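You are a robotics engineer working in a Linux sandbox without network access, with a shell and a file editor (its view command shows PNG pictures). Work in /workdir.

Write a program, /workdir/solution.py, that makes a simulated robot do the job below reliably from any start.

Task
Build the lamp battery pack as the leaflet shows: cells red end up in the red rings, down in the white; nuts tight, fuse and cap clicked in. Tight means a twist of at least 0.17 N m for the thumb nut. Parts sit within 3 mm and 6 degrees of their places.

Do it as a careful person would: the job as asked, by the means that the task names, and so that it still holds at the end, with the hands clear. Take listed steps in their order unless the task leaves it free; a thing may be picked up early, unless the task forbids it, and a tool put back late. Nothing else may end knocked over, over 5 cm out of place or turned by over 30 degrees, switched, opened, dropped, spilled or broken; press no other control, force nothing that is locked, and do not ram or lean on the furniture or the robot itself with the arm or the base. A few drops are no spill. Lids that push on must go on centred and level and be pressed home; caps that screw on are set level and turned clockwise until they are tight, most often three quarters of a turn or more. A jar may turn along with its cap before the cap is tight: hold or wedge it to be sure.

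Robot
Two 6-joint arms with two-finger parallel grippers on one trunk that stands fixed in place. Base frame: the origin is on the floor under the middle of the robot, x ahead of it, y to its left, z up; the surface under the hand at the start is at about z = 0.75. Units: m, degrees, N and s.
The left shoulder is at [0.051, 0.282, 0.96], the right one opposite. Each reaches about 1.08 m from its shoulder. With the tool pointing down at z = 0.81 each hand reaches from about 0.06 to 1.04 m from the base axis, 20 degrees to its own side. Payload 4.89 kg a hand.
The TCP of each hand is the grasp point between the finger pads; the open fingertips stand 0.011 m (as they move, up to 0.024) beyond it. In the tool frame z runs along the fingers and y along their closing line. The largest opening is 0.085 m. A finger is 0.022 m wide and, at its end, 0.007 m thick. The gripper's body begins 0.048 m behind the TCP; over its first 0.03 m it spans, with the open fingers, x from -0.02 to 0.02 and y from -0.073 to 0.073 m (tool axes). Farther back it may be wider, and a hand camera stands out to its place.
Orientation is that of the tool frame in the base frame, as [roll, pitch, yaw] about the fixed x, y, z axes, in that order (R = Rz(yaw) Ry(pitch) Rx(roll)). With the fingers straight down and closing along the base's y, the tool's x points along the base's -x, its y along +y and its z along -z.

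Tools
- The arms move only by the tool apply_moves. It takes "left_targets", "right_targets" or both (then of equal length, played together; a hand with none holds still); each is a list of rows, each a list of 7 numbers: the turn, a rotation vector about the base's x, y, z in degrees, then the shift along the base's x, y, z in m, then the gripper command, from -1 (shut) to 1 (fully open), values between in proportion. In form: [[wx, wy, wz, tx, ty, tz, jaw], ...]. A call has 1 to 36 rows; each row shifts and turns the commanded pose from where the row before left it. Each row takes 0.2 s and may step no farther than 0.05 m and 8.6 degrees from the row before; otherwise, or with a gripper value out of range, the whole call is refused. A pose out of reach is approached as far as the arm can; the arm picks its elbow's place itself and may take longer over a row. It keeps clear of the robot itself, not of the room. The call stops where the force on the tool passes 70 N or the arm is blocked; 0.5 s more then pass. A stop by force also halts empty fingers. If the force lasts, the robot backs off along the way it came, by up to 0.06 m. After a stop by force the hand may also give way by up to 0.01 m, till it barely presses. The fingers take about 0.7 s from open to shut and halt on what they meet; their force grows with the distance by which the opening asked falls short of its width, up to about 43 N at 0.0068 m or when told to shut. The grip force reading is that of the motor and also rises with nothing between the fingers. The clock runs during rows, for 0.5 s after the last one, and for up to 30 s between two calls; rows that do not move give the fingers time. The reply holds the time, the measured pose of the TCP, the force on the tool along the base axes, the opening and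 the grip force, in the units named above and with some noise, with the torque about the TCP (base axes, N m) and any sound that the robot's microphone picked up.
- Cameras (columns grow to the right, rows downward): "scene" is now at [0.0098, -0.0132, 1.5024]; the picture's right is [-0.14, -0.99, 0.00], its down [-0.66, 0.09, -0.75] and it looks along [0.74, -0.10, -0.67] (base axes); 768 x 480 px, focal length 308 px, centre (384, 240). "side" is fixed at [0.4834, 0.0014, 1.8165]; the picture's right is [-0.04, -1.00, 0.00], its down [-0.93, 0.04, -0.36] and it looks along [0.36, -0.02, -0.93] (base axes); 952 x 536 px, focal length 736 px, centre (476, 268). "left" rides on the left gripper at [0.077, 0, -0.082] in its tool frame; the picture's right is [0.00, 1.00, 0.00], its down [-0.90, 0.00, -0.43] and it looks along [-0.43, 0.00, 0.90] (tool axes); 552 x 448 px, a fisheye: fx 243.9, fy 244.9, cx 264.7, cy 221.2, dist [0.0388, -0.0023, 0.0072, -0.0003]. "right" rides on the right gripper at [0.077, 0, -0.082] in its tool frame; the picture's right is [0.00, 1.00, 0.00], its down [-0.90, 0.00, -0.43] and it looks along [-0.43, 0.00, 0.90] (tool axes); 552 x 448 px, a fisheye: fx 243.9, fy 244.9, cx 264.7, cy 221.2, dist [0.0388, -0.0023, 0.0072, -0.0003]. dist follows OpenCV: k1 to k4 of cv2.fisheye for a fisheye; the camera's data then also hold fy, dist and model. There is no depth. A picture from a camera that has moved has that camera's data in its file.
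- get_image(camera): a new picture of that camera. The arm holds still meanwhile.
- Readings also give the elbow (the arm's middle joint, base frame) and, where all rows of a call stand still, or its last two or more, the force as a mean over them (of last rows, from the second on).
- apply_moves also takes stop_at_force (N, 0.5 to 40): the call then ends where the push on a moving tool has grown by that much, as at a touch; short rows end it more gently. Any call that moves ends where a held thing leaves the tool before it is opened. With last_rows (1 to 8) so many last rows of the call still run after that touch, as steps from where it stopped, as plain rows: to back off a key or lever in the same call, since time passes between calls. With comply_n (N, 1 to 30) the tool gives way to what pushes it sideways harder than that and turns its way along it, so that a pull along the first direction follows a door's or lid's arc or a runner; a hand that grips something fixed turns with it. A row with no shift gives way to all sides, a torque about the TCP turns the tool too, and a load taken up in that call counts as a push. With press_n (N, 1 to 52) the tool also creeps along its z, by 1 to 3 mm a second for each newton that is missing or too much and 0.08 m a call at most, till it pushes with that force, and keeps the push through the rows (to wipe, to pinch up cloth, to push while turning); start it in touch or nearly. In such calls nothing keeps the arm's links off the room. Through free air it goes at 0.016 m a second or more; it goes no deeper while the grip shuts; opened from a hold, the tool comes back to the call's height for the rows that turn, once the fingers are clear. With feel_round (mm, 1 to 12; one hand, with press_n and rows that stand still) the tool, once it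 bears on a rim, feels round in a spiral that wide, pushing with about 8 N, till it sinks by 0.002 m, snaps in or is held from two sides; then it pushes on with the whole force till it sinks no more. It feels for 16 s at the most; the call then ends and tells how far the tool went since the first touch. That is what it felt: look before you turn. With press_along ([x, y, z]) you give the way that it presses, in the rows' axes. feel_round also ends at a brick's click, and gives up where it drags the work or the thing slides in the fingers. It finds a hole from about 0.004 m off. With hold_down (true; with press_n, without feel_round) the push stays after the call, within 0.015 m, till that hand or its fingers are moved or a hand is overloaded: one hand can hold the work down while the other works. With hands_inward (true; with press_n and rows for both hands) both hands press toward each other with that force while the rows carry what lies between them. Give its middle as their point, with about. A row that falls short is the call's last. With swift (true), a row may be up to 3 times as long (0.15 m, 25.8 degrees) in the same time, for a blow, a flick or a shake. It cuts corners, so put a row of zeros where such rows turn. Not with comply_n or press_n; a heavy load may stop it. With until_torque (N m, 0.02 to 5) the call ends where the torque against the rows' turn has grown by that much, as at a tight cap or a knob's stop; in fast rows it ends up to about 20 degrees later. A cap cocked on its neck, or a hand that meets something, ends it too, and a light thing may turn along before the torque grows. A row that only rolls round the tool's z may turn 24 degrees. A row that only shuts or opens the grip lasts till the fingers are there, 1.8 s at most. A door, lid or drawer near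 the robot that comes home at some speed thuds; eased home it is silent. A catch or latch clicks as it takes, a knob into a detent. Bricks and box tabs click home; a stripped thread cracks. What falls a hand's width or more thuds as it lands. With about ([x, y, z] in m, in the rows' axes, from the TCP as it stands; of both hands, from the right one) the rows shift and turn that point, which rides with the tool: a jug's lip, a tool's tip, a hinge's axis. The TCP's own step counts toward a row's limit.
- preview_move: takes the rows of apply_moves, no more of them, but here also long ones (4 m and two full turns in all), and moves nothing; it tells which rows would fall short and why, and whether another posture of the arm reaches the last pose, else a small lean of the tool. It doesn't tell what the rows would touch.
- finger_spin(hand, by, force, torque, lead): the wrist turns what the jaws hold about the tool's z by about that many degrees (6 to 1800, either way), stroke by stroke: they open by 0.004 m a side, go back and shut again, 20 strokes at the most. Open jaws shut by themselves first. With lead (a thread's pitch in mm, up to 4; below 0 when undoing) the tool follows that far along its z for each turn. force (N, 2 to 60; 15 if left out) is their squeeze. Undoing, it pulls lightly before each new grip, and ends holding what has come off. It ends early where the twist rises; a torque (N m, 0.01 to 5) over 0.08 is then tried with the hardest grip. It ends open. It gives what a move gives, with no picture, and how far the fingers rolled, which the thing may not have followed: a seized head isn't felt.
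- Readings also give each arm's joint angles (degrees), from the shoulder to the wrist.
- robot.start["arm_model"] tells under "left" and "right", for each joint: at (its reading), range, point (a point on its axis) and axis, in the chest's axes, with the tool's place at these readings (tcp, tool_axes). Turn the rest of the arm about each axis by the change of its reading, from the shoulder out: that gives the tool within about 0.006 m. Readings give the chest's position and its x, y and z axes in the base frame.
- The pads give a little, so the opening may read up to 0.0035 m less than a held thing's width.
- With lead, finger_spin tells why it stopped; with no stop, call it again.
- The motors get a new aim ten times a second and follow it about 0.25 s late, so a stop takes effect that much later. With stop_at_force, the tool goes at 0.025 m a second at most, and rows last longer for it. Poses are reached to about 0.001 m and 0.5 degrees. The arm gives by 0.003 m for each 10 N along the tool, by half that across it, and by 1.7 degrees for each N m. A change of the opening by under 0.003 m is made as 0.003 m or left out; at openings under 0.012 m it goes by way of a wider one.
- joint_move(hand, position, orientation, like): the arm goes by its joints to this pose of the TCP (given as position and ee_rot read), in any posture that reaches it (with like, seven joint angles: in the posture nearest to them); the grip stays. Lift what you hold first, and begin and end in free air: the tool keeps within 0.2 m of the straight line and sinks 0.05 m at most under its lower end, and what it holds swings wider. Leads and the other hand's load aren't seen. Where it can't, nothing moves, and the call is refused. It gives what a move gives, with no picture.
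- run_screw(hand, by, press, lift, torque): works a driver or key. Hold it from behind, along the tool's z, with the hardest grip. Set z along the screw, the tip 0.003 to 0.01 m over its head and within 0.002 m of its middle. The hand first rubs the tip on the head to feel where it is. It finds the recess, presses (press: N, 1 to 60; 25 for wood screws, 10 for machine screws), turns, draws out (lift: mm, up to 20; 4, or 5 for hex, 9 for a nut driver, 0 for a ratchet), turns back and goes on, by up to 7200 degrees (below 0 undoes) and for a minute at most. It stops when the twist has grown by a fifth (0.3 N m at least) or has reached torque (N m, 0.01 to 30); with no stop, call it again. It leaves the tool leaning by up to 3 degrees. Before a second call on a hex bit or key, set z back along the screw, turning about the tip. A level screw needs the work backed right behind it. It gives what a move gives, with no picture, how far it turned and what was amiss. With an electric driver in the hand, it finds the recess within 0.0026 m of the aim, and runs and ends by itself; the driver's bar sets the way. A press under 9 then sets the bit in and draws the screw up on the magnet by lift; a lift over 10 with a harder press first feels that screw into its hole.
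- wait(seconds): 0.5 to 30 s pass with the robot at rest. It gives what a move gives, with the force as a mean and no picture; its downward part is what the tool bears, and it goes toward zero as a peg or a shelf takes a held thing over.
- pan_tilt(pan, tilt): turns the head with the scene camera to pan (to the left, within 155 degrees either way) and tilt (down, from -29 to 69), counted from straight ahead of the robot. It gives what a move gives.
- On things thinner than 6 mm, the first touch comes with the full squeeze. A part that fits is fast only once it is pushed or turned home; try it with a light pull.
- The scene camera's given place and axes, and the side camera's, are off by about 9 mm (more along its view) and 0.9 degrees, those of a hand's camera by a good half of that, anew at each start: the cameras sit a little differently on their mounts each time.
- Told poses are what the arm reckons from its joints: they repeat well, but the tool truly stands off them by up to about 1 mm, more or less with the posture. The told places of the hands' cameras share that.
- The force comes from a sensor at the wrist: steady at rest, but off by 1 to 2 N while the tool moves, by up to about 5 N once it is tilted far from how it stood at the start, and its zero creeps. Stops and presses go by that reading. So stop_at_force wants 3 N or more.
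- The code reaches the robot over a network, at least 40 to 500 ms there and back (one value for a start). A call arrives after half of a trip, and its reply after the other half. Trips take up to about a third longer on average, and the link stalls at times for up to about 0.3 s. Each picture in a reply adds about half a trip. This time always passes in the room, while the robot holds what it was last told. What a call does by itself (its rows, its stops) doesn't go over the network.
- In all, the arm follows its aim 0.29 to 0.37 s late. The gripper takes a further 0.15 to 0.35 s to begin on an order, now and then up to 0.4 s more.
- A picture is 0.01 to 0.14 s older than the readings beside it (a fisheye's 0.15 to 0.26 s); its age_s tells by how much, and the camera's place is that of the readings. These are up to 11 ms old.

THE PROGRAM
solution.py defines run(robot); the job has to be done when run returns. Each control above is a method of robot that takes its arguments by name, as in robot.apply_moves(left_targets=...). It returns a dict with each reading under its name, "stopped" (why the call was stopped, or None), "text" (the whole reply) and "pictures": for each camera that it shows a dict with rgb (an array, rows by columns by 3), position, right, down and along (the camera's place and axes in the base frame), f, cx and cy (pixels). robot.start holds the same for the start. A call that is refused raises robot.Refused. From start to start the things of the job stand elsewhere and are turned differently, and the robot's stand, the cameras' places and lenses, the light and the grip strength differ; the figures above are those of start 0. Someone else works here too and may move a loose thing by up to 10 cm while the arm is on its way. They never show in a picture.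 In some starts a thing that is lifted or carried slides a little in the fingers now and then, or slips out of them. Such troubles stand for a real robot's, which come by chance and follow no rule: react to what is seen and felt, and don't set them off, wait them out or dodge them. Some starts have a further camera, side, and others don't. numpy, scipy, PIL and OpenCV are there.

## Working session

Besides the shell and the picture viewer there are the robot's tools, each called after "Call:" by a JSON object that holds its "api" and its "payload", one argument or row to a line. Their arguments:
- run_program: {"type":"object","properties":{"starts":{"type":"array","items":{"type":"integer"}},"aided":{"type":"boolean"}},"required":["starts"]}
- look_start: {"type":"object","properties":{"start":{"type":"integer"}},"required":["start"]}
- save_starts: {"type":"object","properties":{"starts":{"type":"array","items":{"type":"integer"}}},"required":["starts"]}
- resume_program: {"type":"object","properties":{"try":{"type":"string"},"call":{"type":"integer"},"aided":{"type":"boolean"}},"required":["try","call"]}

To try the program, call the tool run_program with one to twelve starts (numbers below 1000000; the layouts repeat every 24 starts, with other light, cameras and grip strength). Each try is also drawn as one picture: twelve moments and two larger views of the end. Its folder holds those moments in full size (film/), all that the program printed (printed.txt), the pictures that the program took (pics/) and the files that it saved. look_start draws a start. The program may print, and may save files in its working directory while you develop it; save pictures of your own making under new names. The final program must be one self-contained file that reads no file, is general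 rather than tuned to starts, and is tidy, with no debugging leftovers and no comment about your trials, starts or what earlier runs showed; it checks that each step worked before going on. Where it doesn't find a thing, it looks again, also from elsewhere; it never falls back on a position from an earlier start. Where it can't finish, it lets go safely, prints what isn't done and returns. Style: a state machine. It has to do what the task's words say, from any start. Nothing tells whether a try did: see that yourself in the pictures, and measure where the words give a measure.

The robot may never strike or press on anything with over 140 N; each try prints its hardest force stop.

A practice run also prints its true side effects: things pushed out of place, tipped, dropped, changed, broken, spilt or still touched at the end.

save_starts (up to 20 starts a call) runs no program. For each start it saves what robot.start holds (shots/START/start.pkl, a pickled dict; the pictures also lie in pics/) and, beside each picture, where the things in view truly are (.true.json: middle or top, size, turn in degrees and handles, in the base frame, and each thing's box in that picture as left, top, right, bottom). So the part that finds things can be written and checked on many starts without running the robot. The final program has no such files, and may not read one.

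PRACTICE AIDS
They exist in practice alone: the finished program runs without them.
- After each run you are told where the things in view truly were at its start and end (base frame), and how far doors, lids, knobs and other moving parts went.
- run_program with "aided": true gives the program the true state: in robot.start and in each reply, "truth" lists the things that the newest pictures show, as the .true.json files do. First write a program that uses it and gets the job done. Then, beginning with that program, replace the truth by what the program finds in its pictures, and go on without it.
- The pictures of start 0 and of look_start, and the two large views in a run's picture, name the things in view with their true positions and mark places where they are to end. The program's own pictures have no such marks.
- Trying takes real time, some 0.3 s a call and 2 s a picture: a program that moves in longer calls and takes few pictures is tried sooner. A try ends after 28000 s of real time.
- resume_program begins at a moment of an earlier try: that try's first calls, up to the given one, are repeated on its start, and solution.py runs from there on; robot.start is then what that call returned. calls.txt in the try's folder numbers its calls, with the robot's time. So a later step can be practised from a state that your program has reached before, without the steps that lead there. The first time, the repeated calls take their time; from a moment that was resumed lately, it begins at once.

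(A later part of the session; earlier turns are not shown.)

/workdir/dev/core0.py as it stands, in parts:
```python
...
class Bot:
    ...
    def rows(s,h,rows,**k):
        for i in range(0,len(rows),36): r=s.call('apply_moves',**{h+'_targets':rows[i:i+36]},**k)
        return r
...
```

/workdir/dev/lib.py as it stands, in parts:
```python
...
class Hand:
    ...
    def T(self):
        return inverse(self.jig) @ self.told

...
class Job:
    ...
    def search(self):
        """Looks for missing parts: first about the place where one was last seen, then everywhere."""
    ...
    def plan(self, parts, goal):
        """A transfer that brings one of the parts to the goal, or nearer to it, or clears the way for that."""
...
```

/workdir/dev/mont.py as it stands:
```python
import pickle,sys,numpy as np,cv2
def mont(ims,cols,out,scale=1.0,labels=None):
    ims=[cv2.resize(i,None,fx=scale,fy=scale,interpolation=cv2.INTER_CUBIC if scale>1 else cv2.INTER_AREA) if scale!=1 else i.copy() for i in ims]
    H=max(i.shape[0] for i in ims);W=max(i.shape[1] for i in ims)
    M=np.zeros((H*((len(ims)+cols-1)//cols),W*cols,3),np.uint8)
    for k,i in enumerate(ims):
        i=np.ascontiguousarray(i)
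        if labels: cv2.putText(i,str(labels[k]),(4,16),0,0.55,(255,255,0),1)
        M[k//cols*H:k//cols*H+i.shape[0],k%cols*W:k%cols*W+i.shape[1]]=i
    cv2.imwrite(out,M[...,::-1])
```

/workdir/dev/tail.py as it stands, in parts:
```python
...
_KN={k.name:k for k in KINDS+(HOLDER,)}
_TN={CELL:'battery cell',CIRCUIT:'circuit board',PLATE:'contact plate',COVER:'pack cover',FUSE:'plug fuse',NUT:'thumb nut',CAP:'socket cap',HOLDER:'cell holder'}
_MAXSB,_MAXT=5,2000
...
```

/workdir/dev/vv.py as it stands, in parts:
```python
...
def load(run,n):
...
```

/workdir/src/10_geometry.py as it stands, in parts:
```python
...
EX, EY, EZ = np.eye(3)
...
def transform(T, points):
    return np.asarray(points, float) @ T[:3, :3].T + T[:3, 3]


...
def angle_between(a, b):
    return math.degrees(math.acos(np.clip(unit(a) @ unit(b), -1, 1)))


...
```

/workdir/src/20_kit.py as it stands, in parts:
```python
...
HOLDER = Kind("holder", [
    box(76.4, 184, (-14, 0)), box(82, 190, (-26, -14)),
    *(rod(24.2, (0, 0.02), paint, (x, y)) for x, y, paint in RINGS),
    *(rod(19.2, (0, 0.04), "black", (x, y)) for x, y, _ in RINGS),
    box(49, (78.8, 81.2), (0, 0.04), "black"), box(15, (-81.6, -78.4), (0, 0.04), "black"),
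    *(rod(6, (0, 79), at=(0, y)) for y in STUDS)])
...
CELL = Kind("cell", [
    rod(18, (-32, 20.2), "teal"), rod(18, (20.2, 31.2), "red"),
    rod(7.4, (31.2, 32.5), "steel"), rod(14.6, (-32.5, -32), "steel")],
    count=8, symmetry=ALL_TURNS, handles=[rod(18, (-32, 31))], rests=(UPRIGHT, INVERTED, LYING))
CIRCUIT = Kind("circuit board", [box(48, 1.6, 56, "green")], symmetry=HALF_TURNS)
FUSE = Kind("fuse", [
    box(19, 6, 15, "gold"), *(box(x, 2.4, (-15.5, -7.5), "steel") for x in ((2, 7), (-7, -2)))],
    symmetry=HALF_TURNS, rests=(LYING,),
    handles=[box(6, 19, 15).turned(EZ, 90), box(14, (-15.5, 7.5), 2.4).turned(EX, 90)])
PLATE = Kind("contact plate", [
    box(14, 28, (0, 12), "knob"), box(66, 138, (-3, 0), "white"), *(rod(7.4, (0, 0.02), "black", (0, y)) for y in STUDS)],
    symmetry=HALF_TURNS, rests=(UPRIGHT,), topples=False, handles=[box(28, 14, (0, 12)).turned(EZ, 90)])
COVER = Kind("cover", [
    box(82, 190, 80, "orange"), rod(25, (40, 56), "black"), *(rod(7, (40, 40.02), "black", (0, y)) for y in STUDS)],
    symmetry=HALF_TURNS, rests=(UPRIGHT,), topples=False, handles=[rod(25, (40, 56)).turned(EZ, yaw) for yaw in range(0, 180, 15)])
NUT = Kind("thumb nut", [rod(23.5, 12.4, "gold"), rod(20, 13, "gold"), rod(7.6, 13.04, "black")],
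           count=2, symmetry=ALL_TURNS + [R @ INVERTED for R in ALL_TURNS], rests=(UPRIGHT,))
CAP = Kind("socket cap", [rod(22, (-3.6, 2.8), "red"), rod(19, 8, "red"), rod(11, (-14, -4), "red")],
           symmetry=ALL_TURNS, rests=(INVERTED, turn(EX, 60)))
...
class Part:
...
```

```bash
cd /workdir && cat > dev/ctx.sh <<'EOF'
#!/bin/bash
# ctx.sh run nth before after : lines round the nth setback
n=$(grep -n "SETBACK" runs/$1/dev.log | sed -n "${2}p" | cut -d: -f1)
sed -n "$((n-$3)),$((n+${4:-0}))p" runs/$1/dev.log | sed -e 's/  */ /g' -e 's/\[ /[/g' -e "s/'//g" | cut -c1-190
EOF
chmod +x dev/ctx.sh; echo "--2a"; dev/ctx.sh 013_start2 1 12 0; echo "--2b"; dev/ctx.sh 013_start2 2 22 0;  echo "--2c"; dev/ctx.sh 013_start2 3 10 0; echo "--3a"; dev/ctx.sh 013_start3 1 12 0
```

```text
--2a
 fit cell met 0.83 [115.1 23.7 6.2] moved [0.4 0.8 -0.8] [-0.1 -0.5 0. ] err [0.4 0.7 0.2] truetilt 0 yaw 77.0
 fit cell met 0.83 [115.2 23.8 6.2] moved [0. 0. 0.] [0. -0. 0.] err [0.4 0.7 0.2] truetilt 0 yaw 77.0
 fit cell met 0.93 [115.6 23.6 5.6] moved [0.5 -0.2 -0.5] [0.1 0.2 0. ] err [0.9 0.5 -0.4] truetilt 0 yaw 77.0
== grasp at call 70 t215
 71 t216 l rows2 [111.4 24.5 86.7] F [0.4 0. 1.5] w27.5 
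 72 t220 l rows12 {sf: 5} [111.3 24.6 40.3] F [1. -0.2 1.4] w27.5 
 73 look
 fit cell met 0.92 [115.3 23.6 6.3] moved [0.2 -0.2 0.1] [-0.1 0.2 -0. ] err [0.6 0.5 0.3] truetilt 0 yaw 77.0
 fit cell met 0.86 [115.1 23.7 6.4] moved [0. -0.1 0.2] [-0.1 -0.1 -0. ] err [0.4 0.7 0.4] truetilt 0 yaw 77.0
 74 t221 l rows2 [111.6 24.7 41.6] F [1. 0.2 1. ] w27.5 
 75 t222 l rows1 [111.6 24.8 41.8] F [1.3 0.5 1.5] w18.4 
 76 t224 l rows6 [112. 24.8 77.2] F [0.4 -0.2 -0.1] w0.0 [stopped in row 6 (left hand): the held thing left the tool]
!! SETBACK the cell has left the left hand
--2b
 276 t628 r rows36 [-167.7 15.8 144.4] F [0.4 -0.9 6.1] w29.1 
 277 t630 r rows7 [-167.8 16. 51.9] F [0.8 -1.5 6. ] w29.1 
 278 look
 279 t634 r rows18 [-167.8 15.9 42.1] F [0.4 -1.6 6.7] w29.1 
 280 look
 fit fuse met 0.82 [-147.6 6.4 -23.3] moved [-0.6 0.2 -0.3] [-0. 0.1 0.9] err [-0.9 -0.2 -0.3] truetilt 90 yaw -24.0
 fit fuse met 0.83 [-147.6 6.4 -23.1] moved [-0.6 0.2 -0.1] [-0.9 1.6 0.9] err [-1. -0.2 -0.2] truetilt 90 yaw -24.0
 fit fuse met 0.83 [-147.8 6.4 -22.9] moved [-0.1 -0. 0.2] [-0.4 0.8 0.1] err [-1.1 -0.2 -0. ] truetilt 90 yaw -24.0
 fit fuse met 0.81 [-147.6 6.4 -23.8] moved [-0. -0. -0.5] [-0.2 0.2 0.4] err [-1. -0.2 -0.8] truetilt 90 yaw -24.0
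== grasp at call 280 t634
 281 t636 r rows2 [-167.6 15.6 41. ] F [1.1 -1.7 6.3] w29.1 
 282 t639 r rows12 {sf: 5} [-167.7 15.2 -2.9] F [0.9 -0.8 6.7] w29.1 
 283 look
 fit fuse met 0.83 [-147. 6.3 -24.6] moved [0.6 -0.1 -1.2] [0.4 0.6 -0.2] err [-0.4 -0.3 -1.6] truetilt 90 yaw -24.0
 fit fuse met 0.82 [-147.4 6.4 -23.6] moved [0.2 -0. -0.3] [0. 0. -0.] err [-0.7 -0.2 -0.7] truetilt 90 yaw -24.0
 284 t641 r rows2 [-167.8 15.1 -3.7] F [0.9 -1. 6. ] w29.1 
 285 t642 r rows1 [-167.8 15.1 -3.6] F [1.2 -1.2 6.4] w18.9 
 286 t644 r rows6 [-167.7 15.2 31. ] F [0.8 -1.7 5.7] w18.9 
== carry at call 286 t644
 287 look
 track fuse sup 45>46 [-147.3 6.3 11. ] moved [0.1 0.1 0.1] [-0. -0. 0.1] err [0.3 0.7 -1. ] truetilt 90 yaw 75.0
 288 t648 r rows36 [-97.6 -52.2 70.3] F [-0.3 -0.7 4.1] w0.0 [stopped in row 17 (right hand): the held thing left the tool]
!! SETBACK the fuse has left the right hand
--2c
 332 look
 fit fuse met 0.87 [-239.7 -42.5 -36.8] moved [0.1 -0.5 -1.4] [0.2 -0.2 0. ] err [0.2 -0.5 -1.8] truetilt 90 yaw -90.0
 fit fuse met 0.88 [-239.8 -42. -35.6] moved [0. -0. -0.1] [0. 0. -0.] err [0.2 -0. -0.6] truetilt 90 yaw -90.0
 333 t760 r rows2 [-240.2 -20.7 -14.6] F [2.8 -0.8 4.9] w29.1 
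 334 t762 r rows1 [-240.2 -20.6 -14.6] F [3.1 -0.9 5.1] w18.9 
 335 t764 r rows6 [-239.9 -20.6 21.1] F [2.6 -0.7 3.5] w18.9 
== carry at call 335 t764
 336 look
 track fuse sup 49>49 [-240. -42.2 -0.2] moved [0.2 -0.1 -0.3] [0.4 0. 0.2] err [-0.1 -0.2 -1.2] truetilt 90 yaw -165.0
 337 t771 r rows34 [0.2 -100.4 72.8] F [-2.6 0.1 0.5] w0.0 [stopped in row 32 (right hand): the held thing left the tool]
!! SETBACK the fuse has left the right hand
--3a
 fit circuit board met 0.60 [-89.8 200.9 5.1] moved [0.2 -0.8 0.3] [-1.3 0.4 -0.4] err [0.2 -0.1 -0.9] truetilt 2 yaw -90.0
 fit circuit board met 0.61 [-89.8 200.9 5.1] moved [0. -0. -0.] [0.1 0.1 -0.2] err [0.2 -0.1 -0.9] truetilt 2 yaw -90.0
 fit circuit board met 0.35 [-90.2 201.9 5.2] moved [-0.3 0.3 0.1] [-0.5 -0. 1.2] err [-0.2 0.9 -0.8] truetilt 2 yaw -90.0
== grasp at call 249 t594
 250 t595 l rows2 [-108. 201.5 89.3] F [2. 0.2 -1.2] w14.0 
 251 t598 l rows12 {sf: 5} [-107.8 201.8 43.4] F [2.2 0.1 -0.3] w14.0 
 252 look
 fit circuit board met 0.42 [-90.1 200.9 5. ] moved [-0.1 -0.7 -0.1] [-1.7 -0.2 -0.6] err [-0.1 -0.1 -1. ] truetilt 2 yaw -90.0
 fit circuit board met 0.49 [-89.6 200.8 4.1] moved [0.3 -0.8 -1. ] [-1. 0.2 -0.7] err [0.4 -0.2 -1.9] truetilt 2 yaw -90.0
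 253 t600 l rows2 [-107.6 202. 43.5] F [1.7 0.4 -0.5] w14.0 
 254 t601 l rows1 [-107.7 202. 43.5] F [1.7 0.5 -0.5] w1.6 
 255 t603 l rows6 [-108.4 201.9 78.3] F [2.4 0. -1. ] w0.0 [stopped in row 6 (left hand): the held thing left the tool]
!! SETBACK the circuit board has left the left hand
```

```bash
cd /workdir && echo "--7a"; dev/ctx.sh 013_start7 1 22 0; echo "--9a"; dev/ctx.sh 013_start9 1 16 0;  echo "--15"; dev/ctx.sh 013_start15 1 16 0; echo "--21"; dev/ctx.sh 013_start21 1 16 0
```

```text
--7a
 170 t437 l rows18 [74.5 234.9 91.2] F [0.2 -0.2 -0.3] w28.1 
 171 look
 fit cell met 0.79 [76.2 234.9 10.4] moved [0.1 0.4 -0.6] [-0.2 0.2 -0. ] err [0.9 -0.1 0.4] truetilt 180 yaw -90.0
 fit cell met 0.78 [76.2 234.8 10.4] moved [0.1 0.3 -0.6] [-0. 0. 0.] err [0.9 -0.2 0.4] truetilt 180 yaw -90.0
 fit cell met 0.78 [76.2 234.8 10.4] moved [-0. 0. 0.1] [0.1 -0. -0. ] err [0.9 -0.2 0.4] truetilt 180 yaw -90.0
 fit cell met 0.87 [76.3 234.9 10.6] moved [0.1 -0. 0.2] [-0.3 -0.3 0. ] err [1. -0.1 0.6] truetilt 180 yaw -90.0
== grasp at call 171 t437
 172 t439 l rows2 [74.5 234.9 91.2] F [0.1 -0.2 -0.5] w28.1 
 173 t442 l rows12 {sf: 5} [74.6 234.7 45.2] F [0.7 -0.4 -0.6] w28.1 
 174 look
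 fit cell met 0.87 [76.2 235. 10.6] moved [0. 0.1 0.2] [-0.5 -1. 0. ] err [0.9 -0. 0.6] truetilt 180 yaw -90.0
 fit cell met 0.83 [76.1 235. 10.3] moved [-0. 0.1 -0.1] [-0.2 0. 0. ] err [0.9 -0. 0.3] truetilt 180 yaw -90.0
 175 t444 l rows1 [74.7 234.6 45.5] F [0.6 -0.6 -0.1] w18.3 
 176 t446 l rows6 [74.5 234.6 80.3] F [0.4 -0.4 -1.6] w18.3 
== carry at call 176 t446
 177 look
 track cell sup 16>41 [77.9 235. 35. ] moved [1.9 0.3 -10. ] [-0.4 14.7 0.1] err [2.6 0. 9.1] truetilt 179 yaw -91.0
 178 t454 l rows30 [-24.5 -20.5 125.7] F [1.9 -1.2 -0.9] w18.3 
== insert at call 178 t454
 179 look
 track cell sup 11>36 [-21.2 -34. 81.8] moved [-0.7 0.9 -1. ] [-0.8 0.2 0. ] err [-0.2 0.3 7.8] truetilt 165 yaw -167.0
 track holder sup 66>149 [-0.2 -0.4 -0.1] moved [-0.4 -1. -0.3] [-0. 0. -0.] err [-0.1 -0.3 0.4] truetilt 0 yaw -90.0
!! SETBACK the cell cant be fitted as it now lies in the fingers
--9a
 251 look
 track cell sup 37>43 [21.7 -35.7 82.5] moved [0.2 0.1 0.1] [0. -0.1 0. ] err [-0.3 1.1 -5.5] truetilt 179 yaw -75.0
 track holder sup 31>33 [0.4 0.2 -0.1] moved [0.5 -0. 0.1] [-0. 0. 0.] err [0.4 0.2 0.4] truetilt 0 yaw -90.0
 252 t691 l rows2 [19.2 -30.1 123.1] F [1.1 1. 0.4] w18.4 
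 253 t694 l rows11 {sf: 5} [19.5 -30.2 79. ] F [1.6 0.1 0.4] w18.4 
 254 look
 track cell sup 40>86 [20.7 -32.3 43.3] moved [-1. 3.2 5. ] [7.8 1.9 -0. ] err [-0.3 4.4 -0.8] truetilt 179 yaw -75.0
 track holder sup 28>28 [0.5 0.2 0.1] moved [0.1 -0. 0.1] [-0. 0. -0.1] err [0.5 0.2 0.6] truetilt 0 yaw -90.0
 255 t697 l rows3 [18.4 -29.2 72. ] F [1.5 0.9 0.8] w18.4 
 256 t700 l rows19 {sf: 5} [18.2 -28.9 66. ] F [1.5 1.2 2.4] w18.4 [TOUCH 8]
 257 t717 l rows6 {press_n: 10, feel_round: 2} [18.1 -29.6 65.8] F [3.7 1.3 8.6] w18.4 [the left: [-0.0001, -0.0009, -0.0001]]
 258 t720 l rows8 [16.3 -30.2 113.3] F [1.1 1.1 -0.1] w18.4 
 259 t721 l rows2 [18.5 -29.5 117.2] F [1. 0.8 0.1] w18.4 
 260 look
 track cell sup 4>88 [21.7 -38.8 83.1] moved [0.5 -1.9 0.8] [-0.9 -0. -0. ] err [0.8 -0.1 -0.9] truetilt 177 yaw -75.0
 track holder sup 13>12 [0.6 0.2 0.1] moved [0.1 0. 0. ] [0. 0. 0.2] err [0.6 0.2 0.6] truetilt 0 yaw -90.0
!! SETBACK the cell cant be fitted as it now lies in the fingers
--15
 216 look
 track cell sup 19>23 [21.1 12.4 37.9] moved [-0.3 -0.2 0.2] [0.3 -0.1 0. ] err [0.1 0.7 -0.1] truetilt 179 yaw 180.0
 track holder sup 82>82 [-0.1 0.1 -0.8] moved [-0.2 -0. -0.4] [-0. -0. 0.] err [-0.1 0.1 -0.3] truetilt 0 yaw -90.0
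 217 t534 l rows2 [20.9 16.5 71.6] F [1.1 -0.3 0. ] w18.3 
 218 t536 l rows19 {sf: 5} [20.8 16.5 68.5] F [0.6 0.1 1.5] w18.3 [TOUCH 6]
 219 t553 l rows6 {press_n: 10, feel_round: 2} [19.8 17. 67.5] F [1.9 1.7 6.8] w18.3 [the left: [-0.0009, 0.0003, -0.001]]
 220 t556 l rows8 [18.7 15.8 112.9] F [1. -0.2 -0.6] w18.3 
 221 t557 l rows2 [20.6 18. 116.9] F [1. -0.1 -0.6] w18.3 
 222 look
 track cell sup 24>59 [20.4 12. 81.8] moved [0.1 -1.4 0.5] [-6.4 -0.4 -0. ] err [0.4 1.2 0.7] truetilt 172 yaw -178.0
 track holder sup 89>89 [-0. 0.1 -0.8] moved [0. 0. -0.1] [-0. 0. -0.1] err [-0.1 0.1 -0.3] truetilt 0 yaw -90.0
 223 t559 l rows2 [20.3 13.3 117.4] F [0.7 -0.3 0.1] w18.3 
 224 t562 l rows12 {sf: 5} [22.6 14.4 72.8] F [0.6 0. 0. ] w18.3 
 225 look
 track cell sup 12>22 [21.8 8.8 37.2] moved [-0.2 -3.6 0. ] [-4.9 -0. -0. ] err [-0.2 -3. 0.2] truetilt 178 yaw 180.0
 track holder sup 77>77 [-0.2 0. -0.6] moved [-0.1 -0.1 0.2] [-0. -0. -0.] err [-0.2 0.1 -0.1] truetilt 0 yaw -90.0
!! SETBACK the cell cant be fitted as it now lies in the fingers
--21
 227 t581 l rows2 [73.9 343.4 92.1] F [0.7 -0.7 1.5] w28.0 
 228 t584 l rows12 {sf: 5} [73.8 343.3 46.3] F [1. -0.7 1.6] w28.0 
 229 look
 fit cell met 0.86 [74. 335.6 10.6] moved [-0.3 0.5 -1. ] [0.7 0.7 -0. ] err [-1. 0.3 0.6] truetilt 180 yaw -90.0
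 fit cell met 0.75 [74.3 335.1 11.3] moved [-0. -0.1 -0.3] [-0.2 0.1 -0. ] err [-0.7 -0.2 1.3] truetilt 180 yaw -90.0
 230 t586 l rows2 [75. 343.2 46.3] F [0.8 -0.5 1.6] w28.0 
 231 t588 l rows1 [74.6 343.3 46.2] F [0.6 -0.9 1.9] w18.4 
 232 t590 l rows6 [74.5 343. 80.9] F [1.2 -0.5 0.9] w18.4 
== carry at call 232 t590
 233 look
 track cell sup 32>72 [73.7 336.6 46.7] moved [-0.6 1.8 0.7] [3.1 0.8 -0. ] err [-1.3 1.3 1.7] truetilt 179 yaw -90.0
 234 t596 l rows25 [19.8 -27.9 116.5] F [0.1 -1.1 1.5] w18.4 
== insert at call 234 t596
 235 look
 track cell sup 61>55 [22. -36.3 82.8] moved [0.3 -0.5 0.2] [0. -0.1 0. ] err [0.1 0.4 1.8] truetilt 177 yaw -75.0
 track holder sup 9>10 [1.2 0.4 0. ] moved [0.5 0.2 0.2] [0. 0. 0.2] err [0.2 0.4 0.5] truetilt 0 yaw -90.0
!! SETBACK the cell cant be fitted as it now lies in the fingers
```

```bash
cd /workdir && cat dev/vv.py && python3 - <<'EOF'
import pickle
d=pickle.load(open('runs/013_start7/v0177.pkl','rb'))
print(d.keys()); print(d['truth'][0]); print([t['name'] for t in d['truth']]); print(d['pic'].keys())
EOF
```

```text
"""vv.py run kindname call...  : overlay of a part as believed at that look"""
from off import *
KN={k.name:k for k in KINDS+(HOLDER,)}
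def load(run,n):
    d=pickle.load(open(f'/workdir/runs/{run}/v{n:04d}.pkl','rb')); S=d['snap']; link=OffLink(); H={s:Hand(link,s) for s in SIDES}
    loose=[Part(KN[k],T) for k,T in S['loose']]; seats=[s for st in leaflet_steps() for s in st]
    fitted=[Part(s.kind,T) for s,T in zip(seats,S['seats']) if T is not None]
    for side,jig,mount,grey,asked,ld,grip in S['hands']:
        h=H[side]; h.jig,h.mount,h.grey,h.grip=jig,mount,grey,grip; h.load=None if ld is None else loose[ld]
    h=H[d['cam']]; setpose(h,d['told'],d['w']); pic=dict(d['pic']); pic['rgb']=cv2.imdecode(pic['rgb'],1); v=View(h,pic)
    v.holder=Part(HOLDER,S['holder']); v.loose,v.fitted,v.truth,v.y0=loose,fitted,d['truth'],S['y0']; v.part=None if S['part'] is None else loose[S['part']]; v.state=S['state']
    v.others=lambda *but: FIXTURES+[Solid(*b) for b in S['backdrop']]+[s for p in [v.holder]+loose+fitted if p not in but for s in p.solids()]
    return v
def pick(v,name):
    if name=='holder': return v.holder
    if v.part is not None and name in v.part.kind.name: return v.part
    c=[p for p in v.fitted[::-1]+v.loose if name in p.kind.name]; return c[0]
if __name__=='__main__':
    run,name=sys.argv[1:3]; ims=[]
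    for n in sys.argv[3:]:
        v=load(run,int(n))
        if name=='raw': ims.append(v.rgb); continue
        p=pick(v,name); im=overlay(p,v,v.others(p),r=None,scale=4); im=cv2.resize(im,(500,500),interpolation=cv2.INTER_AREA); ims.append(im)
    rows=[np.hstack(ims[i:i+3]+[np.zeros_like(ims[0])]*(3-len(ims[i:i+3]))*(len(ims)>3)) for i in range(0,len(ims),3)]
    cv2.imwrite('/tmp/vv.png',np.vstack(rows)[...,::-1])
dict_keys(['pic', 'told', 'w', 'cam', 'snap', 'truth'])
{'name': 'battery cell', 'centre': [0.819, -0.022, 0.8], 'size': [0.018, 0.018, 0.065], 'yaw': -79.0, 'tilt': 0, 'foot_top_z': [0.768, 0.833]}
['battery cell', 'battery cell', 'battery cell', 'battery cell', 'battery cell', 'battery cell', 'battery cell', 'battery cell', 'circuit board', 'contact plate', 'pack cover', 'plug fuse', 'thumb nut', 'thumb nut', 'socket cap', 'battery project board']
dict_keys(['position', 'right', 'down', 'along', 'f', 'cx', 'cy', 'fy', 'dist', 'model', 'age_s', 'rgb'])
```

```bash
cd /workdir/dev && export OMP_NUM_THREADS=1 OPENBLAS_NUM_THREADS=1 && cat off.py | head -40; cat > t_hold.py <<'EOF'
"""true in-hand displacement (tool axes, mm) against the grip at the first look of each hold"""
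from vv import *
import glob,re,os
TN={CELL:'battery cell',CIRCUIT:'circuit board',PLATE:'contact plate',COVER:'pack cover',FUSE:'plug fuse',NUT:'thumb nut',CAP:'socket cap',HOLDER:'cell holder'}
np.set_printoptions(precision=1,suppress=True,linewidth=220)
def mid(p):
    k=p.kind.skin; return transform(p.T,(k.min(0)+k.max(0))/2)
def true_of(v,p):
    L=[t for t in v.truth if t['name']==TN[p.kind]]
    if not L: return None,None
    c=[np.array(t['centre'])-[0.84,v.y0,0.788] for t in L]; k=int(np.argmin([np.linalg.norm(x-mid(p)) for x in c])); return c[k],L[k]
def holds(run):
    cur=[]
    for f in sorted(glob.glob(f'/workdir/runs/{run}/v*.pkl')):
        n=int(f[-8:-4]); S=pickle.load(open(f,'rb'))['snap']
        if any(h[5] is not None for h in S['hands']): cur.append(n)
        elif cur: yield cur; cur=[]
    if cur: yield cur
if __name__=='__main__':
  for run in sys.argv[1:]:
    for H in holds(run):
        out=[];g0=None;big=False
        for n in H:
            v=load(run,n); h=v.hand; p=h.load
            if g0 is None: g0=h.grip
            p0=Part(p.kind,h.T@g0); c,t=true_of(v,p0)
            if c is None: out.append(f'{n}:-'); continue
            d=h.T[:3,:3].T@(c-mid(p0))*1e3; e=h.T[:3,:3].T@(c-mid(Part(p.kind,h.T@h.grip)))*1e3
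            big|=np.linalg.norm(d)>2.5 or np.linalg.norm(e)>2.5
            out.append(f"{n}:{d} t{t['tilt']}/{angle_between(p0.axis,EZ):.0f} e{np.linalg.norm(e):.1f}")
        if big: print(run[4:],p.kind.name,h.side[0],' | '.join(out).replace('  ',' ').replace('[ ','['))
EOF
python3 t_hold.py 013_start{0,1,2,3,7,9,12,15,21,38}
```

```text
import sys,time,pickle; sys.path[:0]=['/workdir','/workdir/dev']
from lib import *
from mont import mont
np.set_printoptions(precision=2,suppress=True,linewidth=170)
class OffLink:
    def __init__(s): s.readings={'chest position':[0,0,0.96],'left_gripper_width':0.085,'right_gripper_width':0.085}
def setpose(h,told,w):
    h.link.readings[h.side+'_position']=told[:3,3]; h.link.readings[h.side+'_ee_rot']=Rotation.from_matrix(told[:3,:3]).as_euler('xyz',True); h.link.readings[h.side+'_gripper_width']=w
def views_of(L):
    link=OffLink(); hands={s:Hand(link,s) for s in SIDES}; V=[]
    for l in L:
        h=hands[l['cam']]
        if 'told' in l: setpose(h,l['told'],l['w'])
        else: setpose(h,l['T'][h.side],l['w'][h.side])
        v=View(h,l['pic']); v.tag=l['tag']; V.append(v)
    return hands,V
def overlay(part,view,others=(),reach=2,r=None,scale=4,at=None):
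    t=Trace(part,view,others,reach); c=view.project(part.position if at is None else transform(part.T,at))
    r=r or int(part.kind.radius/np.linalg.norm(part.position-view.eye)*245+8); x,y=np.round(c).astype(int)
    im=cv2.getRectSubPix(view.rgb,(2*r+1,2*r+1),(float(x),float(y))); im=cv2.resize(im,(scale*(2*r+1),)*2,interpolation=cv2.INTER_CUBIC)
    for P,col in ((view.project(transform(part.T,t.points)),(0,0,255)),(t.seen,(255,0,255))):
        for p in P: cv2.circle(im,tuple(np.round(((p-[x-r,y-r]+0.5)*scale-0.5)).astype(int).tolist()),1,col,-1)
    return im
def truthT(t,y0): return np.array(t['centre'])-[0.84,y0,0.788]
start2 cell l 138:[-1.2 -2.3 0.6] t1/0 e2.7 | 140:[0.1 -0.4 -0.2] t0/0 e0.3 | 143:[0. -0.9 -0.7] t0/1 e0.9
start2 cell l 159:[-2.1 -1.6 -0. ] t0/1 e2.6 | 161:[0.6 -0.8 2.8] t0/0 e2.7 | 164:[0.7 -1.3 3.2] t0/0 e2.5
start3 cell r 210:[-1.4 -0.8 1.4] t180/180 e2.1 | 212:[0.5 0.4 3.5] t180/180 e3.6 | 215:[0.6 -0.5 3. ] t180/180 e3.1
start3 cell l 234:[-0.4 0.2 -0.8] t180/179 e0.9 | 236:[-0.8 -0.2 -0.8] t177/177 e5.9 | 239:[-1.2 -0.4 -0.5] t176/176 e5.4
start7 cell l 75:[1.9 1.1 -1.3] t1/0 e2.6 | 77:[1.2 0.2 -0.7] t0/1 e1.3 | 80:[0.7 0.4 -1.4] t1/1 e1.4
start7 cell l 177:[3.1 0.2 18.8] t179/180 e19.1 | 179:[3.3 -0.1 18. ] t165/165 e8.8 | 182:[3.3 -0. 18.3] t165/165 e8.1 | 184:[2.2 -1.4 17.4] t179/179 e4.6
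start7 circuit board r 295:[-0.4 -0.5 7.3] t0/90 e7.3 | 298:[-1.1 0.4 7. ] t90/0 e7.2 | 301:[-0.9 0.4 7.1] t90/0 e7.1 | 307:[-2.4 0.5 6.3] t95/1 e6.8 | 310:[-2.4 -0.1 5.5] t94/1 e5.9 | 315:[-2.9 0.4 6.5] t104/10 e7.0 | 318:[-1.9 0.6 6. ] t95/1 e6.3 | 323:[-2.5 0.8 5.9] t103/9 e6.3 | 326:[-2.5 0.5 6. ] t95/1 e6.4 | 334:[-2.2 0.6 5.9] t95/1 e6.2 | 336:[-1.7 -1.2 6.7] t4/90 e7.2
start9 cell r 225:[-2. -0.9 1.8] t180/180 e2.8 | 227:[-0.4 -0.8 1.4] t179/180 e1.9 | 230:[-0.2 -0.8 0.4] t180/180 e1.0
start9 cell l 249:[-1. -0.2 0.4] t180/179 e1.1 | 251:[-0.6 -0.5 0.3] t179/179 e5.7 | 254:[-0.6 0.6 -0.1] t179/180 e5.9 | 260:[-2.3 0.3 -1.9] t177/171 e2.5 | 263:[-2.7 -0.5 -1.2] t177/171 e0.3 | 266:[-1.6 0.5 -1.3] t179/173 e1.2
start9 circuit board l 306:[-0.6 1.1 -3.3] t1/1 e3.5 | 308:[-0.5 0.6 -3.6] t0/0 e3.6 | 311:[-0.4 0.5 -3.2] t1/0 e3.2
start12 cell r 254:[-1.2 -0.1 2.3] t180/179 e2.6 | 256:[-0.7 0.4 1.2] t179/179 e1.6 | 259:[-0.7 0.7 0.9] t179/180 e1.5
start12 thumb nut l 820:[0.8 -0.1 0.9] t0/180 e1.2 | 822:[1.4 -0.4 0.2] t1/179 e2.6
start15 cell l 119:[-2.5 -0.1 -0.5] t1/0 e2.5 | 121:[-0.4 -0.3 -0.8] t1/1 e1.0 | 123:[-0.3 -0.4 -0.5] t0/1 e0.2
start15 cell l 139:[0.6 -3.1 0.8] t90/90 e3.3 | 142:[0.3 -1.2 -0. ] t1/1 e1.8 | 145:[0.6 -0.9 -0. ] t1/1 e0.9
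start15 cell l 181:[-2.6 -0.4 1. ] t180/179 e2.8 | 183:[-0.4 -0.9 0.8] t179/179 e1.4 | 186:[-0.9 -1.  0.9] t179/179 e1.7 | 192:[-0.9 -1.  0.2] t175/178 e1.6 | 195:[-1.8 -1.  0.2] t179/178 e3.5
start15 cell l 211:[-3. -0.5 0.6] t180/180 e3.1 | 213:[-1.2 -0.9 0.2] t179/179 e1.8 | 216:[-1.3 -1. -0.5] t179/179 e1.0 | 222:[-3.1 -1.2 0.5] t172/178 e2.7 | 225:[-2.8 -0.8 -0.3] t178/175 e0.7 | 228:[-3.7 -1.  0. ] t178/175 e2.1 | 230:[-1.  1.8 -0.2] t179/175 e3.1
start21 cell l 282:[-0.7 -0.4 1.1] t90/90 e1.3 | 285:[-1.8 -0.3 1.3] t180/180 e2.7 | 288:[-1.7 -0.6 0.8] t180/179 e1.6 | 294:[-2.8 0.2 1.2] t175/179 e2.8 | 297:[-3.3 -0.1 0.9] t176/179 e1.7 | 303:[-4.5 0.2 -0.4] t172/179 e2.5 | 306:[-4.7 0.4 0.1] t174/178 e1.1 | 311:[-5.3 -0.4 0.9] t175/176 e1.9 | 317:[-4.7 0.1 -0. ] t173/177 e21.7 | 319:[-4.7 0.1 -0.5] t173/177 e21.0
```

```bash
cd /workdir/dev && cat > t_ins.py <<'EOF'
"""statistics of the insertions in dev.log"""
import sys,re,numpy as np,collections
np.set_printoptions(precision=1,suppress=True,linewidth=200)
num=lambda s:np.array([float(x) for x in s.split()])
tot=collections.Counter()
for run in sys.argv[2:]:
    L=open(f'/workdir/runs/{run}/dev.log').read().split('\n'); kind=None; st=''
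    for i,l in enumerate(L):
        if 'PLAN' in l: m=re.match(r'\s*PLAN (.*) (left|right) \[(.*?)\] -> \[(.*?)\] (\w+) cost (\S+) tilts \[(.*?)\] camera (\S+) hold \[(.*?)\]',l); kind=m[1]; plan=m
        if l.startswith('=='): st=l.split()[1]
        if st=='insert' and kind and sys.argv[1] in kind:
            if 'track '+kind in l: e1=re.search(r'err \[(.*?)\]',l); e1=num(e1[1]) if e1 else np.zeros(3)*np.nan
            if 'track holder' in l: e2=re.search(r'err \[(.*?)\]',l); e2=num(e2[1]) if e2 else np.zeros(3)*np.nan; sup=re.search(r'>(\d+)',l)[1]
            m=re.search(r"rows(\d+) \{'sf': 5\} \[(.*?)\]",l)
            if m and 'look' not in L[i+1]:
                nxt=L[i+1]; fr='feel_round' in nxt; res='straight'
                if fr:
                    d=re.search(r'the \w+: \[(.*?)\]',nxt); d=np.array(eval(d[1]))*1e3 if d else np.zeros(3); res='felt-in' if d[2]<-4 else 'STUCK'
                tot[res]+=1
                if fr: print(run[4:],l.split()[0],plan[2][0],num(plan[4])[:2].round(0),'cam',plan[8],'tilt',plan[7],'hold',num(plan[9]),'relerr',(e1-e2)[:2],'sup',sup,res,d,re.search(r"round': (\d)",nxt)[1],nxt.split('hand): ')[-1][:30] if 'hand): ' in nxt else '')
print(tot)
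EOF
python3 t_ins.py cell 013_start{0,1,2,3,7,9,12,15,21,38}; python3 t_ins.py circuit 013_start{0,1,2,3,7,9,12,15,21,38}; python3 t_ins.py fuse 013_start{0,1,2,3,7,9,12,15,21,38};python3 t_ins.py plate 013_start{0,1,2,3,7,9,12,15,21,38}; grep -h torque ../runs/012_start2/dev.log | head -3 | cut -c1-250
```

```text
start3 192 l [-21. -36.] cam 105 tilt 15, 15 hold [  3.3   0.  -36.1] relerr [-0.4  1.5] sup 158 felt-in [ -1.8   1.2 -19.5] 2 it sank and bears again, or is
start3 217 r [21. 11.] cam -90 tilt 22, 22 hold [  5.5   0.  -33.4] relerr [-0.1 -3. ] sup 102 felt-in [  0.6  -2.9 -19.8] 2 it sank and bears again, or is
start3 241 l [ 20. -37.] cam -75 tilt 30, 30 hold [ -7.7   0.  -34.8] relerr [0.  1.2] sup 15 felt-in [ -0.4   1.2 -19.4] 2 it sank and bears again, or is
start9 188 l [-21.  12.] cam 105 tilt 7, 8 hold [  1.5   0.  -35.2] relerr [-0.2  0.4] sup 128 STUCK [-0.5 -0.4 -0.1] 2 
start9 232 r [21. 12.] cam -90 tilt 23, 22 hold [  5.5   0.  -33.4] relerr [-0.6 -1. ] sup 105 felt-in [ -0.1  -0.3 -18.6] 2 it sank and bears again, or is
start9 256 l [ 21. -36.] cam -75 tilt 30, 30 hold [ -7.7   0.  -34.8] relerr [-0.8  4.2] sup 28 STUCK [-0.1 -0.9 -0.1] 2 
start12 149 l [ 21. -12.] cam 105 tilt 60, 30 hold [-13.5   0.   28.8] relerr [-0.2  0. ] sup 142 STUCK [ 0.  -0.4 -0.1] 2 
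start12 261 r [21. 12.] cam -90 tilt 23, 22 hold [  5.5   0.  -33.4] relerr [ 0.4 -1.5] sup 100 felt-in [ -0.8  -1.5 -19.5] 2 it sank and bears again, or is
start12 285 l [ 21. -36.] cam -75 tilt 30, 30 hold [ -7.7   0.  -34.8] relerr [-0.2  1.5] sup 17 felt-in [  0.2  -2.1 -19.3] 2 it sank and bears again, or is
start15 188 l [-21. -36.] cam 105 tilt 8, 8 hold [  1.5   0.  -35.2] relerr [0.  1.7] sup 158 STUCK [ 0.1  0.6 -0.7] 2 
start15 197 l [-21. -36.] cam 105 tilt 8, 8 hold [  1.5   0.  -35.2] relerr [-0.6  2.5] sup 157 felt-in [ -0.1   2.7 -19.9] 3 it sank and bears again, or is
start15 218 l [21. 12.] cam 90 tilt 15, 15 hold [  3.3   0.  -36.1] relerr [0.2 0.6] sup 82 STUCK [-0.9  0.3 -1. ] 2 
start21 290 l [ 22. -35.] cam 90 tilt 52, 38 hold [ 15.4   0.  -35.4] relerr [0.2 1.7] sup 59 STUCK [-0.2  0.2 -1.9] 2 
start21 299 l [ 22. -35.] cam 90 tilt 52, 38 hold [ 15.4   0.  -35.4] relerr [-0.3  2. ] sup 56 STUCK [-0.1  1.  -1.3] 3 
start21 308 l [ 22. -35.] cam 90 tilt 52, 38 hold [ 15.4   0.  -35.4] relerr [-0.8  1. ] sup 55 felt-in [ -0.6   1.9 -11.5] 4 it sank and bears again, or is
start21 359 r [ 22. -36.] cam -120 tilt 52, 37 hold [ 14.6   0.  -34.3] relerr [-0.6 -0.4] sup 32 STUCK [-0.4 -0.5 -0.3] 2 
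Counter({'straight': 70, 'felt-in': 8, 'STUCK': 8})
start2 270 l [ 0. 80.] cam -180 tilt 15, 15 hold [-18.2   0.   39.1] relerr [-0.3  0.4] sup 93 felt-in [  0.7   2.  -20. ] 2 it sank and bears again, or is
start7 303 r [ 0. 80.] cam 180 tilt 53, 37 hold [-27.3   0.   20.9] relerr [nan nan] sup 87 STUCK [ 0.8 -0.2 -2.8] 2 
start7 312 r [ 0. 80.] cam 180 tilt 53, 37 hold [-27.3   0.   20.9] relerr [nan nan] sup 91 felt-in [ -7.1   2.  -12.5] 3 it sank and bears again, or is
start7 320 r [ 0. 80.] cam 180 tilt 53, 37 hold [-27.3   0.   20.9] relerr [nan nan] sup 90 felt-in [ -7.2   2.1 -12.2] 4 it sank and bears again, or is
start7 328 r [ 0. 80.] cam 180 tilt 53, 37 hold [-27.3   0.   20.9] relerr [-4.4 -0.3] sup 0 STUCK [-5.1  2.  -0.3] 5 
Counter({'straight': 6, 'felt-in': 3, 'STUCK': 2})
start0 320 r [  0. -80.] cam -90 tilt 60, 30 hold [ -0.  -19.2  21.3] relerr [-0.4  0.6] sup 11 STUCK [-0.2 -0.3 -2.7] 2 
start1 289 r [  0. -80.] cam -90 tilt 60, 30 hold [ -0.  -20.8  21.1] relerr [0.2 0.3] sup 24 STUCK [ 0.   0.6 -1.5] 2 
start3 348 r [ -0. -81.] cam -90 tilt 60, 30 hold [ -0.  -19.5  21.8] relerr [-0.3  0.1] sup 28 STUCK [-0.1 -0.7 -1.1] 2 
start3 357 r [ -0. -81.] cam -90 tilt 60, 30 hold [ -0.  -19.5  21.8] relerr [ 0.9 -0.1] sup 12 felt-in [-2.7 -3.8 -5.3] 3 the held thing left the tool']
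start3 405 r [ -0. -82.] cam -90 tilt 60, 30 hold [ -0.  -19.8  22.3] relerr [ 0.5 -3.8] sup 3 felt-in [ 0.1 -0.7 -7.8] 2 the held thing left the tool']
start9 399 r [  0. -81.] cam -90 tilt 60, 30 hold [ -0.  -20.8  21.1] relerr [ 0.  -0.6] sup 0 STUCK [ 0.1 -0.1 -2.1] 2 
start12 389 r [  0. -81.] cam -90 tilt 60, 30 hold [ -0.  -20.5  20.6] relerr [-0.1  0.5] sup 22 felt-in [-0.5 -1.5 -5. ] 2 it sank and bears again, or is
Counter({'STUCK': 4, 'felt-in': 3})
start0 345 r [-0.  1.] cam -90 tilt 0, 0 hold [ 0.   3.  25.7] relerr [ 0.4 -0.5] sup 0 felt-in [ -0.5  -1.2 -19.1] 2 it sank and bears again, or is
start1 313 r [0. 0.] cam -90 tilt 1, 0 hold [ 0.   3.  25.7] relerr [-0.5 -0.5] sup 0 STUCK [ 1.  -0.3 -0.2] 2 
start12 411 r [-1.  0.] cam -90 tilt 0, 0 hold [ 0.   3.  25.7] relerr [-0.2 -0.1] sup 0 felt-in [  0.2  -0.1 -18.3] 2 it sank and bears again, or is
Counter({'felt-in': 2, 'STUCK': 1})
  925 t1923 l rows0 {'hand': 'left', 'by': 1800, 'torque': 0.3, 'lead': 1.0} [  1.9  49.7 104.2] F [0.  0.1 0.7] w0.0 ['fingers rolled: 0.0', 'strokes: 0', 'stopped: the jaws are shut, and hold nothing']
  1296 t3147 l rows0 {'hand': 'left', 'by': 1800, 'torque': 0.3, 'lead': 1.0} [-1.3 58.1 91.6] F [ 0.5  0.7 -0.6] w35.5 ['fingers rolled: 811.0', 'strokes: 7']
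  1297 t3210 l rows0 {'hand': 'left', 'by': 1800, 'torque': 0.3, 'lead': 1.0} [ 0.1 57.3 91.7] F [-0.2  0.9 -0.7] w35.2 ['fingers rolled: 940.0', 'strokes: 6']
```

```bash
cd /workdir && echo "--3 miss"; dev/ctx.sh 013_start3 2 16 0 | grep -v "fit fuse" ; echo "--3 ins"; dev/ctx.sh 013_start3 3 24 0; echo "--9 miss"; dev/ctx.sh 013_start9 2 8 0; dev/ctx.sh 013_start9 3 8 0; echo "--9 ins";  dev/ctx.sh 013_start9 4 13 0; echo "--12 miss"; dev/ctx.sh 013_start12 1 8 0; grep -h "PLAN fuse" runs/013_start{3,9,12}/dev.log | cut -c1-170
```

```text
--3 miss
 310 look
 311 t721 r rows18 [-239.4 130.9 30.7] F [0. -0.8 0.1] w28.8 
 312 look
== grasp at call 312 t721
 313 t723 r rows2 [-239.4 129.8 29.8] F [-0.2 -1. 0.3] w28.8 
 314 t726 r rows12 {sf: 5} [-239.4 129.7 -14.3] F [-0.2 -1.1 0.1] w28.8 
 315 look
 316 t727 r rows2 [-239.2 129.7 -14.2] F [-0.1 -1.3 0.1] w28.8 
 317 t729 r rows1 [-239.2 129.7 -14.2] F [0.2 -0.9 0. ] w0.0 
 318 t730 r rows1 [-239.2 129.7 -14.2] F [-0.2 -1. 0. ] w28.8 
!! SETBACK the fingers missed the fuse
--3 ins
 343 look
 track fuse sup 14>27 [-0.1 -81.7 31.5] moved [0. -0.2 -0.2] [-0.3 -0.1 0. ] err [-0.1 0.3 -0.5] truetilt 1 yaw -90.0
 track holder sup 13>23 [-0. -0.3 -0.5] moved [-0.2 0.7 0.6] [0. 0. -0.] err [-0. 0.7 0. ] truetilt 0 yaw -90.0
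 344 t786 r rows2 [0.2 -99.9 54.4] F [-0.5 0.5 0.4] w18.4 
 345 t788 r rows3 {sf: 5} [-0.2 -100. 44.1] F [-0.4 0.7 0.3] w18.4 
 346 look
 track fuse sup 23>26 [-0.4 -80.4 21.3] moved [0. 0.2 0. ] [0. -0.1 0.1] err [-0.4 0.6 0.3] truetilt 1 yaw -90.0
 track holder sup 29>28 [-0.1 -0.5 -0.5] moved [-0.1 -0.2 0. ] [-0. 0. -0.1] err [-0.1 0.5 0.1] truetilt 0 yaw -90.0
 347 t789 r rows2 [-1.2 -100. 42.2] F [-0.3 0.7 0.4] w18.4 
 348 t791 r rows11 {sf: 5} [0.4 -99.8 36.8] F [0.3 1.1 0.9] w18.4 [TOUCH 8]
 349 t809 r rows6 {press_n: 10, feel_round: 2} [0.2 -100.9 35.2] F [-1.4 2.9 8.1] w18.8 [the right: [-0.0001, -0.0007, -0.0011]]
 350 t810 r rows4 [-0.2 -101.9 51.1] F [0. 0.7 -0.3] w18.8 
 351 t811 r rows2 [-0.1 -101. 54.3] F [-0.5 0.6 -0.6] w18.8 
 352 look
 track fuse sup 13>29 [-0.7 -80.6 32.2] moved [0.1 0.6 0.5] [-0.1 -0.1 0. ] err [0.3 0.4 0.2] truetilt 1 yaw -89.0
 track holder sup 27>29 [0.1 -0.5 -0.3] moved [0.2 0. 0.1] [-0. 0. -0.] err [0.1 0.6 0.2] truetilt 0 yaw -90.0
 353 t813 r rows2 [-0.3 -101. 54.5] F [0.2 0.3 -0.4] w18.8 
 354 t814 r rows3 {sf: 5} [-0.3 -100.9 44.1] F [-0.1 0.9 0.4] w18.8 
 355 look
 track fuse sup 11>14 [-0.3 -80.8 21.5] moved [-0. -0. -0.3] [-0. -0. 0.] err [0.7 0.2 -0.5] truetilt 0 yaw -91.0
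 track holder sup 12>12 [-0.2 -0.7 -0.6] moved [-0.3 -0.3 -0.3] [-0. -0. 0.3] err [-0.2 0.3 0. ] truetilt 0 yaw -90.0
 356 t816 r rows2 [0.3 -102.1 41.7] F [-0.2 0.9 -0.3] w18.8 
 357 t817 r rows11 {sf: 5} [0.3 -102.5 37.4] F [0. 0.7 0.4] w18.8 [TOUCH 7]
 358 t826 r rows6 {press_n: 10, feel_round: 3} [-2.3 -106.4 32. ] F [-0.1 0.7 0. ] w0.0 [the right: [-0.0027, -0.0038, -0.0053], stopped in row 6 (right hand): the held thing left the tool]
!! SETBACK the fuse has left the right hand
--9 miss
 341 t924 r rows2 [-239. 127.4 31.1] F [-0.8 -0.3 1.6] w28.8 
 342 t927 r rows12 {sf: 5} [-239.3 127.2 -14.9] F [-1.3 -0.8 2.2] w28.8 
 343 look
 fit fuse met 0.89 [-239.8 106.1 -36.8] moved [-0.5 -0.4 -1.5] [0.3 -0.2 0.4] err [-0.8 -1.9 -1.8] truetilt 90 yaw -90.0
 fit fuse met 0.71 [-239.6 106.8 -34.9] moved [-0.3 0.3 0.4] [0.1 -0. 0.4] err [-0.6 -1.2 0.1] truetilt 90 yaw -90.0
 344 t929 r rows2 [-238.9 128.2 -13.6] F [-1.4 -1.2 1.9] w28.8 
 345 t931 r rows1 [-238.9 128.1 -13.6] F [-1.4 -1. 2.2] w0.0 
 346 t932 r rows1 [-238.9 128.1 -13.6] F [-1.3 -1. 2.1] w28.8 
!! SETBACK the fingers missed the fuse
 363 t977 r rows2 [-250.7 122. 29. ] F [-1.5 -0.7 1.3] w29.2 
 364 t981 r rows12 {sf: 5} [-250.3 122.1 -15.4] F [-0.5 -0.4 1.3] w29.2 
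 365 look
 fit fuse met 0.88 [-242.9 100.9 -36.8] moved [-0.8 -0.5 -1. ] [0.3 -0.1 -0.3] err [-1.5 -1.8 -1.8] truetilt 90 yaw -70.0
 fit fuse met 0.68 [-242.8 101.6 -34.9] moved [-0.7 0.2 0.9] [0.1 -0. -0.1] err [-1.4 -1.1 0.1] truetilt 90 yaw -70.0
 366 t983 r rows2 [-251.3 122.4 -15.2] F [-0.6 -0.5 1.5] w29.2 
 367 t984 r rows1 [-251.3 122.3 -15.2] F [-0.7 -0.9 1.4] w0.0 
 368 t986 r rows1 [-251.3 122.3 -15.2] F [-0.7 -0.6 1.3] w28.8 
!! SETBACK the fingers missed the fuse
--9 ins
 399 t1058 r rows10 {sf: 5} [0.1 -101.2 35.4] F [1.6 0.9 -1. ] w18.7 [TOUCH 6]
 400 t1076 r rows6 {press_n: 10, feel_round: 2} [0.2 -101.4 32.9] F [6.5 -3.1 5.8] w18.7 [the right: [0.0001, -0.0001, -0.0021]]
 401 t1078 r rows4 [-2.2 -100.5 46.8] F [1. -0.5 -1.2] w18.4 
 402 t1079 r rows2 [0.1 -101.1 50.9] F [1. -0.1 -1.4] w18.7 
 403 look
 track fuse sup 18>26 [-0.6 -78.4 28.9] moved [0. 1.9 -0.5] [-10.9 -0.7 0. ] err [0.5 0.9 0. ] truetilt 0 yaw -89.0
 track holder sup 0>0 [0.7 0.5 -0.7] moved [0. 0. 0.] [-0. 0. 0.] err [0.7 0.5 -1.2] truetilt 0 yaw -90.0
 404 t1081 r rows3 [0.3 -110.2 44. ] F [1.8 -0.3 -0.8] w18.7 
 405 t1083 r rows3 {sf: 5} [0.6 -110. 33.1] F [1.2 -0.4 -1.4] w18.7 
 406 look
 track fuse sup 20>23 [0.8 -83.8 15.6] moved [-0. -0.3 -0.3] [0.1 0.1 -0. ] err [0.8 0.2 -0.4] truetilt 11 yaw -91.0
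 track holder sup 0>0 [0.7 0.5 -0.7] moved [0. 0. 0.] [0. 0. 0.] err [0.7 0.5 -3.3] truetilt 0 yaw -90.0
 407 t1085 r rows2 [-0.1 -117. 24.8] F [1. -0.9 -1.1] w0.0 [stopped in row 2 (right hand): the held thing left the tool]
!! SETBACK the fuse has left the right hand
--12 miss
 333 t812 r rows2 [-202.7 352.5 32.4] F [1.1 -0.4 -0.7] w29.2 
 334 t815 r rows12 {sf: 5} [-202.3 352.3 -12.5] F [0.5 -0.1 1. ] w29.6 
 335 look
 fit fuse met 0.84 [-183.8 354.3 -34.5] moved [0.3 -0. 0. ] [0.3 -0.2 -1.1] err [-0.8 -0.5 0.5] truetilt 90 yaw 3.0
 fit fuse met 0.85 [-184.1 354.3 -34.4] moved [-0. 0. 0.1] [0.1 0.2 -0.3] err [-1.1 -0.4 0.6] truetilt 90 yaw 3.0
 336 t817 r rows2 [-202.4 353.1 -12.6] F [1.4 -2. 2.5] w29.6 
 337 t818 r rows1 [-202.7 352.6 -12.3] F [0.9 -2.1 3.2] w0.0 
 338 t820 r rows1 [-202.7 352.3 -12.4] F [0.9 -0.5 -0.7] w28.7 
!! SETBACK the fingers missed the fuse
   PLAN fuse right [-159.3  102.   -22.9] -> [-240.   109.1  -35. ] rest cost 7.5 tilts [0, 0] camera -90 hold [ -0.  -22.6   0. ]
   PLAN fuse right [-239.6  108.9  -35.7] -> [ -0.  -81.    6.4] seat cost 5.1 tilts [60, 30] camera -90 hold [ -0.  -21.1  21.6]
   PLAN fuse right [-203.4   28.3  -34.5] -> [ -0.  -81.    6.4] seat cost 5.0 tilts [60, 30] camera -90 hold [ -0.  -19.5  21.8]
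   PLAN fuse right [-17.7 -66.9   3.1] -> [-240.   109.1  -35. ] rest cost 10.2 tilts [22, 23] camera 180 hold [ -3.8 -24.7  -4. ]
   PLAN fuse right [-240.4  109.4  -35. ] -> [ -0.  -81.9   6.9] seat cost 5.1 tilts [60, 30] camera -90 hold [ -0.  -19.8  22.3]
   PLAN fuse right [-13.  -73.2   3.5] -> [-240.   109.1  -35. ] rest cost 9.6 tilts [7, 8] camera -90 hold [ -0.  -23.9   3.1]
   PLAN fuse right [-152.9  288.1  -22. ] -> [-240.   106.6  -35. ] rest cost 7.4 tilts [0, 0] camera -90 hold [ -0.  -22.6   0. ]
   PLAN fuse right [-240.   106.5  -35.3] -> [  0.4 -80.7   6.5] seat cost 5.0 tilts [60, 30] camera -90 hold [ -0.  -20.8  21.1]
   PLAN fuse right [-242.5  100.7  -35. ] -> [  0.4 -80.7   6.5] seat cost 5.1 tilts [60, 30] camera -90 hold [ -0.  -19.8  22.3]
   PLAN fuse right [-239.7   97.2  -35.3] -> [  0.4 -80.7   6.5] seat cost 5.1 tilts [60, 30] camera -90 hold [ -0.  -20.8  21.1]
   PLAN fuse right [-182.2  354.7  -32.4] -> [  0.2 -80.7   7.1] seat cost 5.4 tilts [37, 52] camera 90 hold [ 0.  21.5 18.4]
   PLAN fuse left [-181.6  357.7  -34.5] -> [-240.   269.4  -35. ] rest cost 7.9 tilts [0, 0] camera 135 hold [ 0.  22.6  0. ]
   PLAN fuse right [-240.2  270.2  -35. ] -> [  0.2 -80.7   7.1] seat cost 5.0 tilts [60, 30] camera -90 hold [ -0.  -20.5  20.6]
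```

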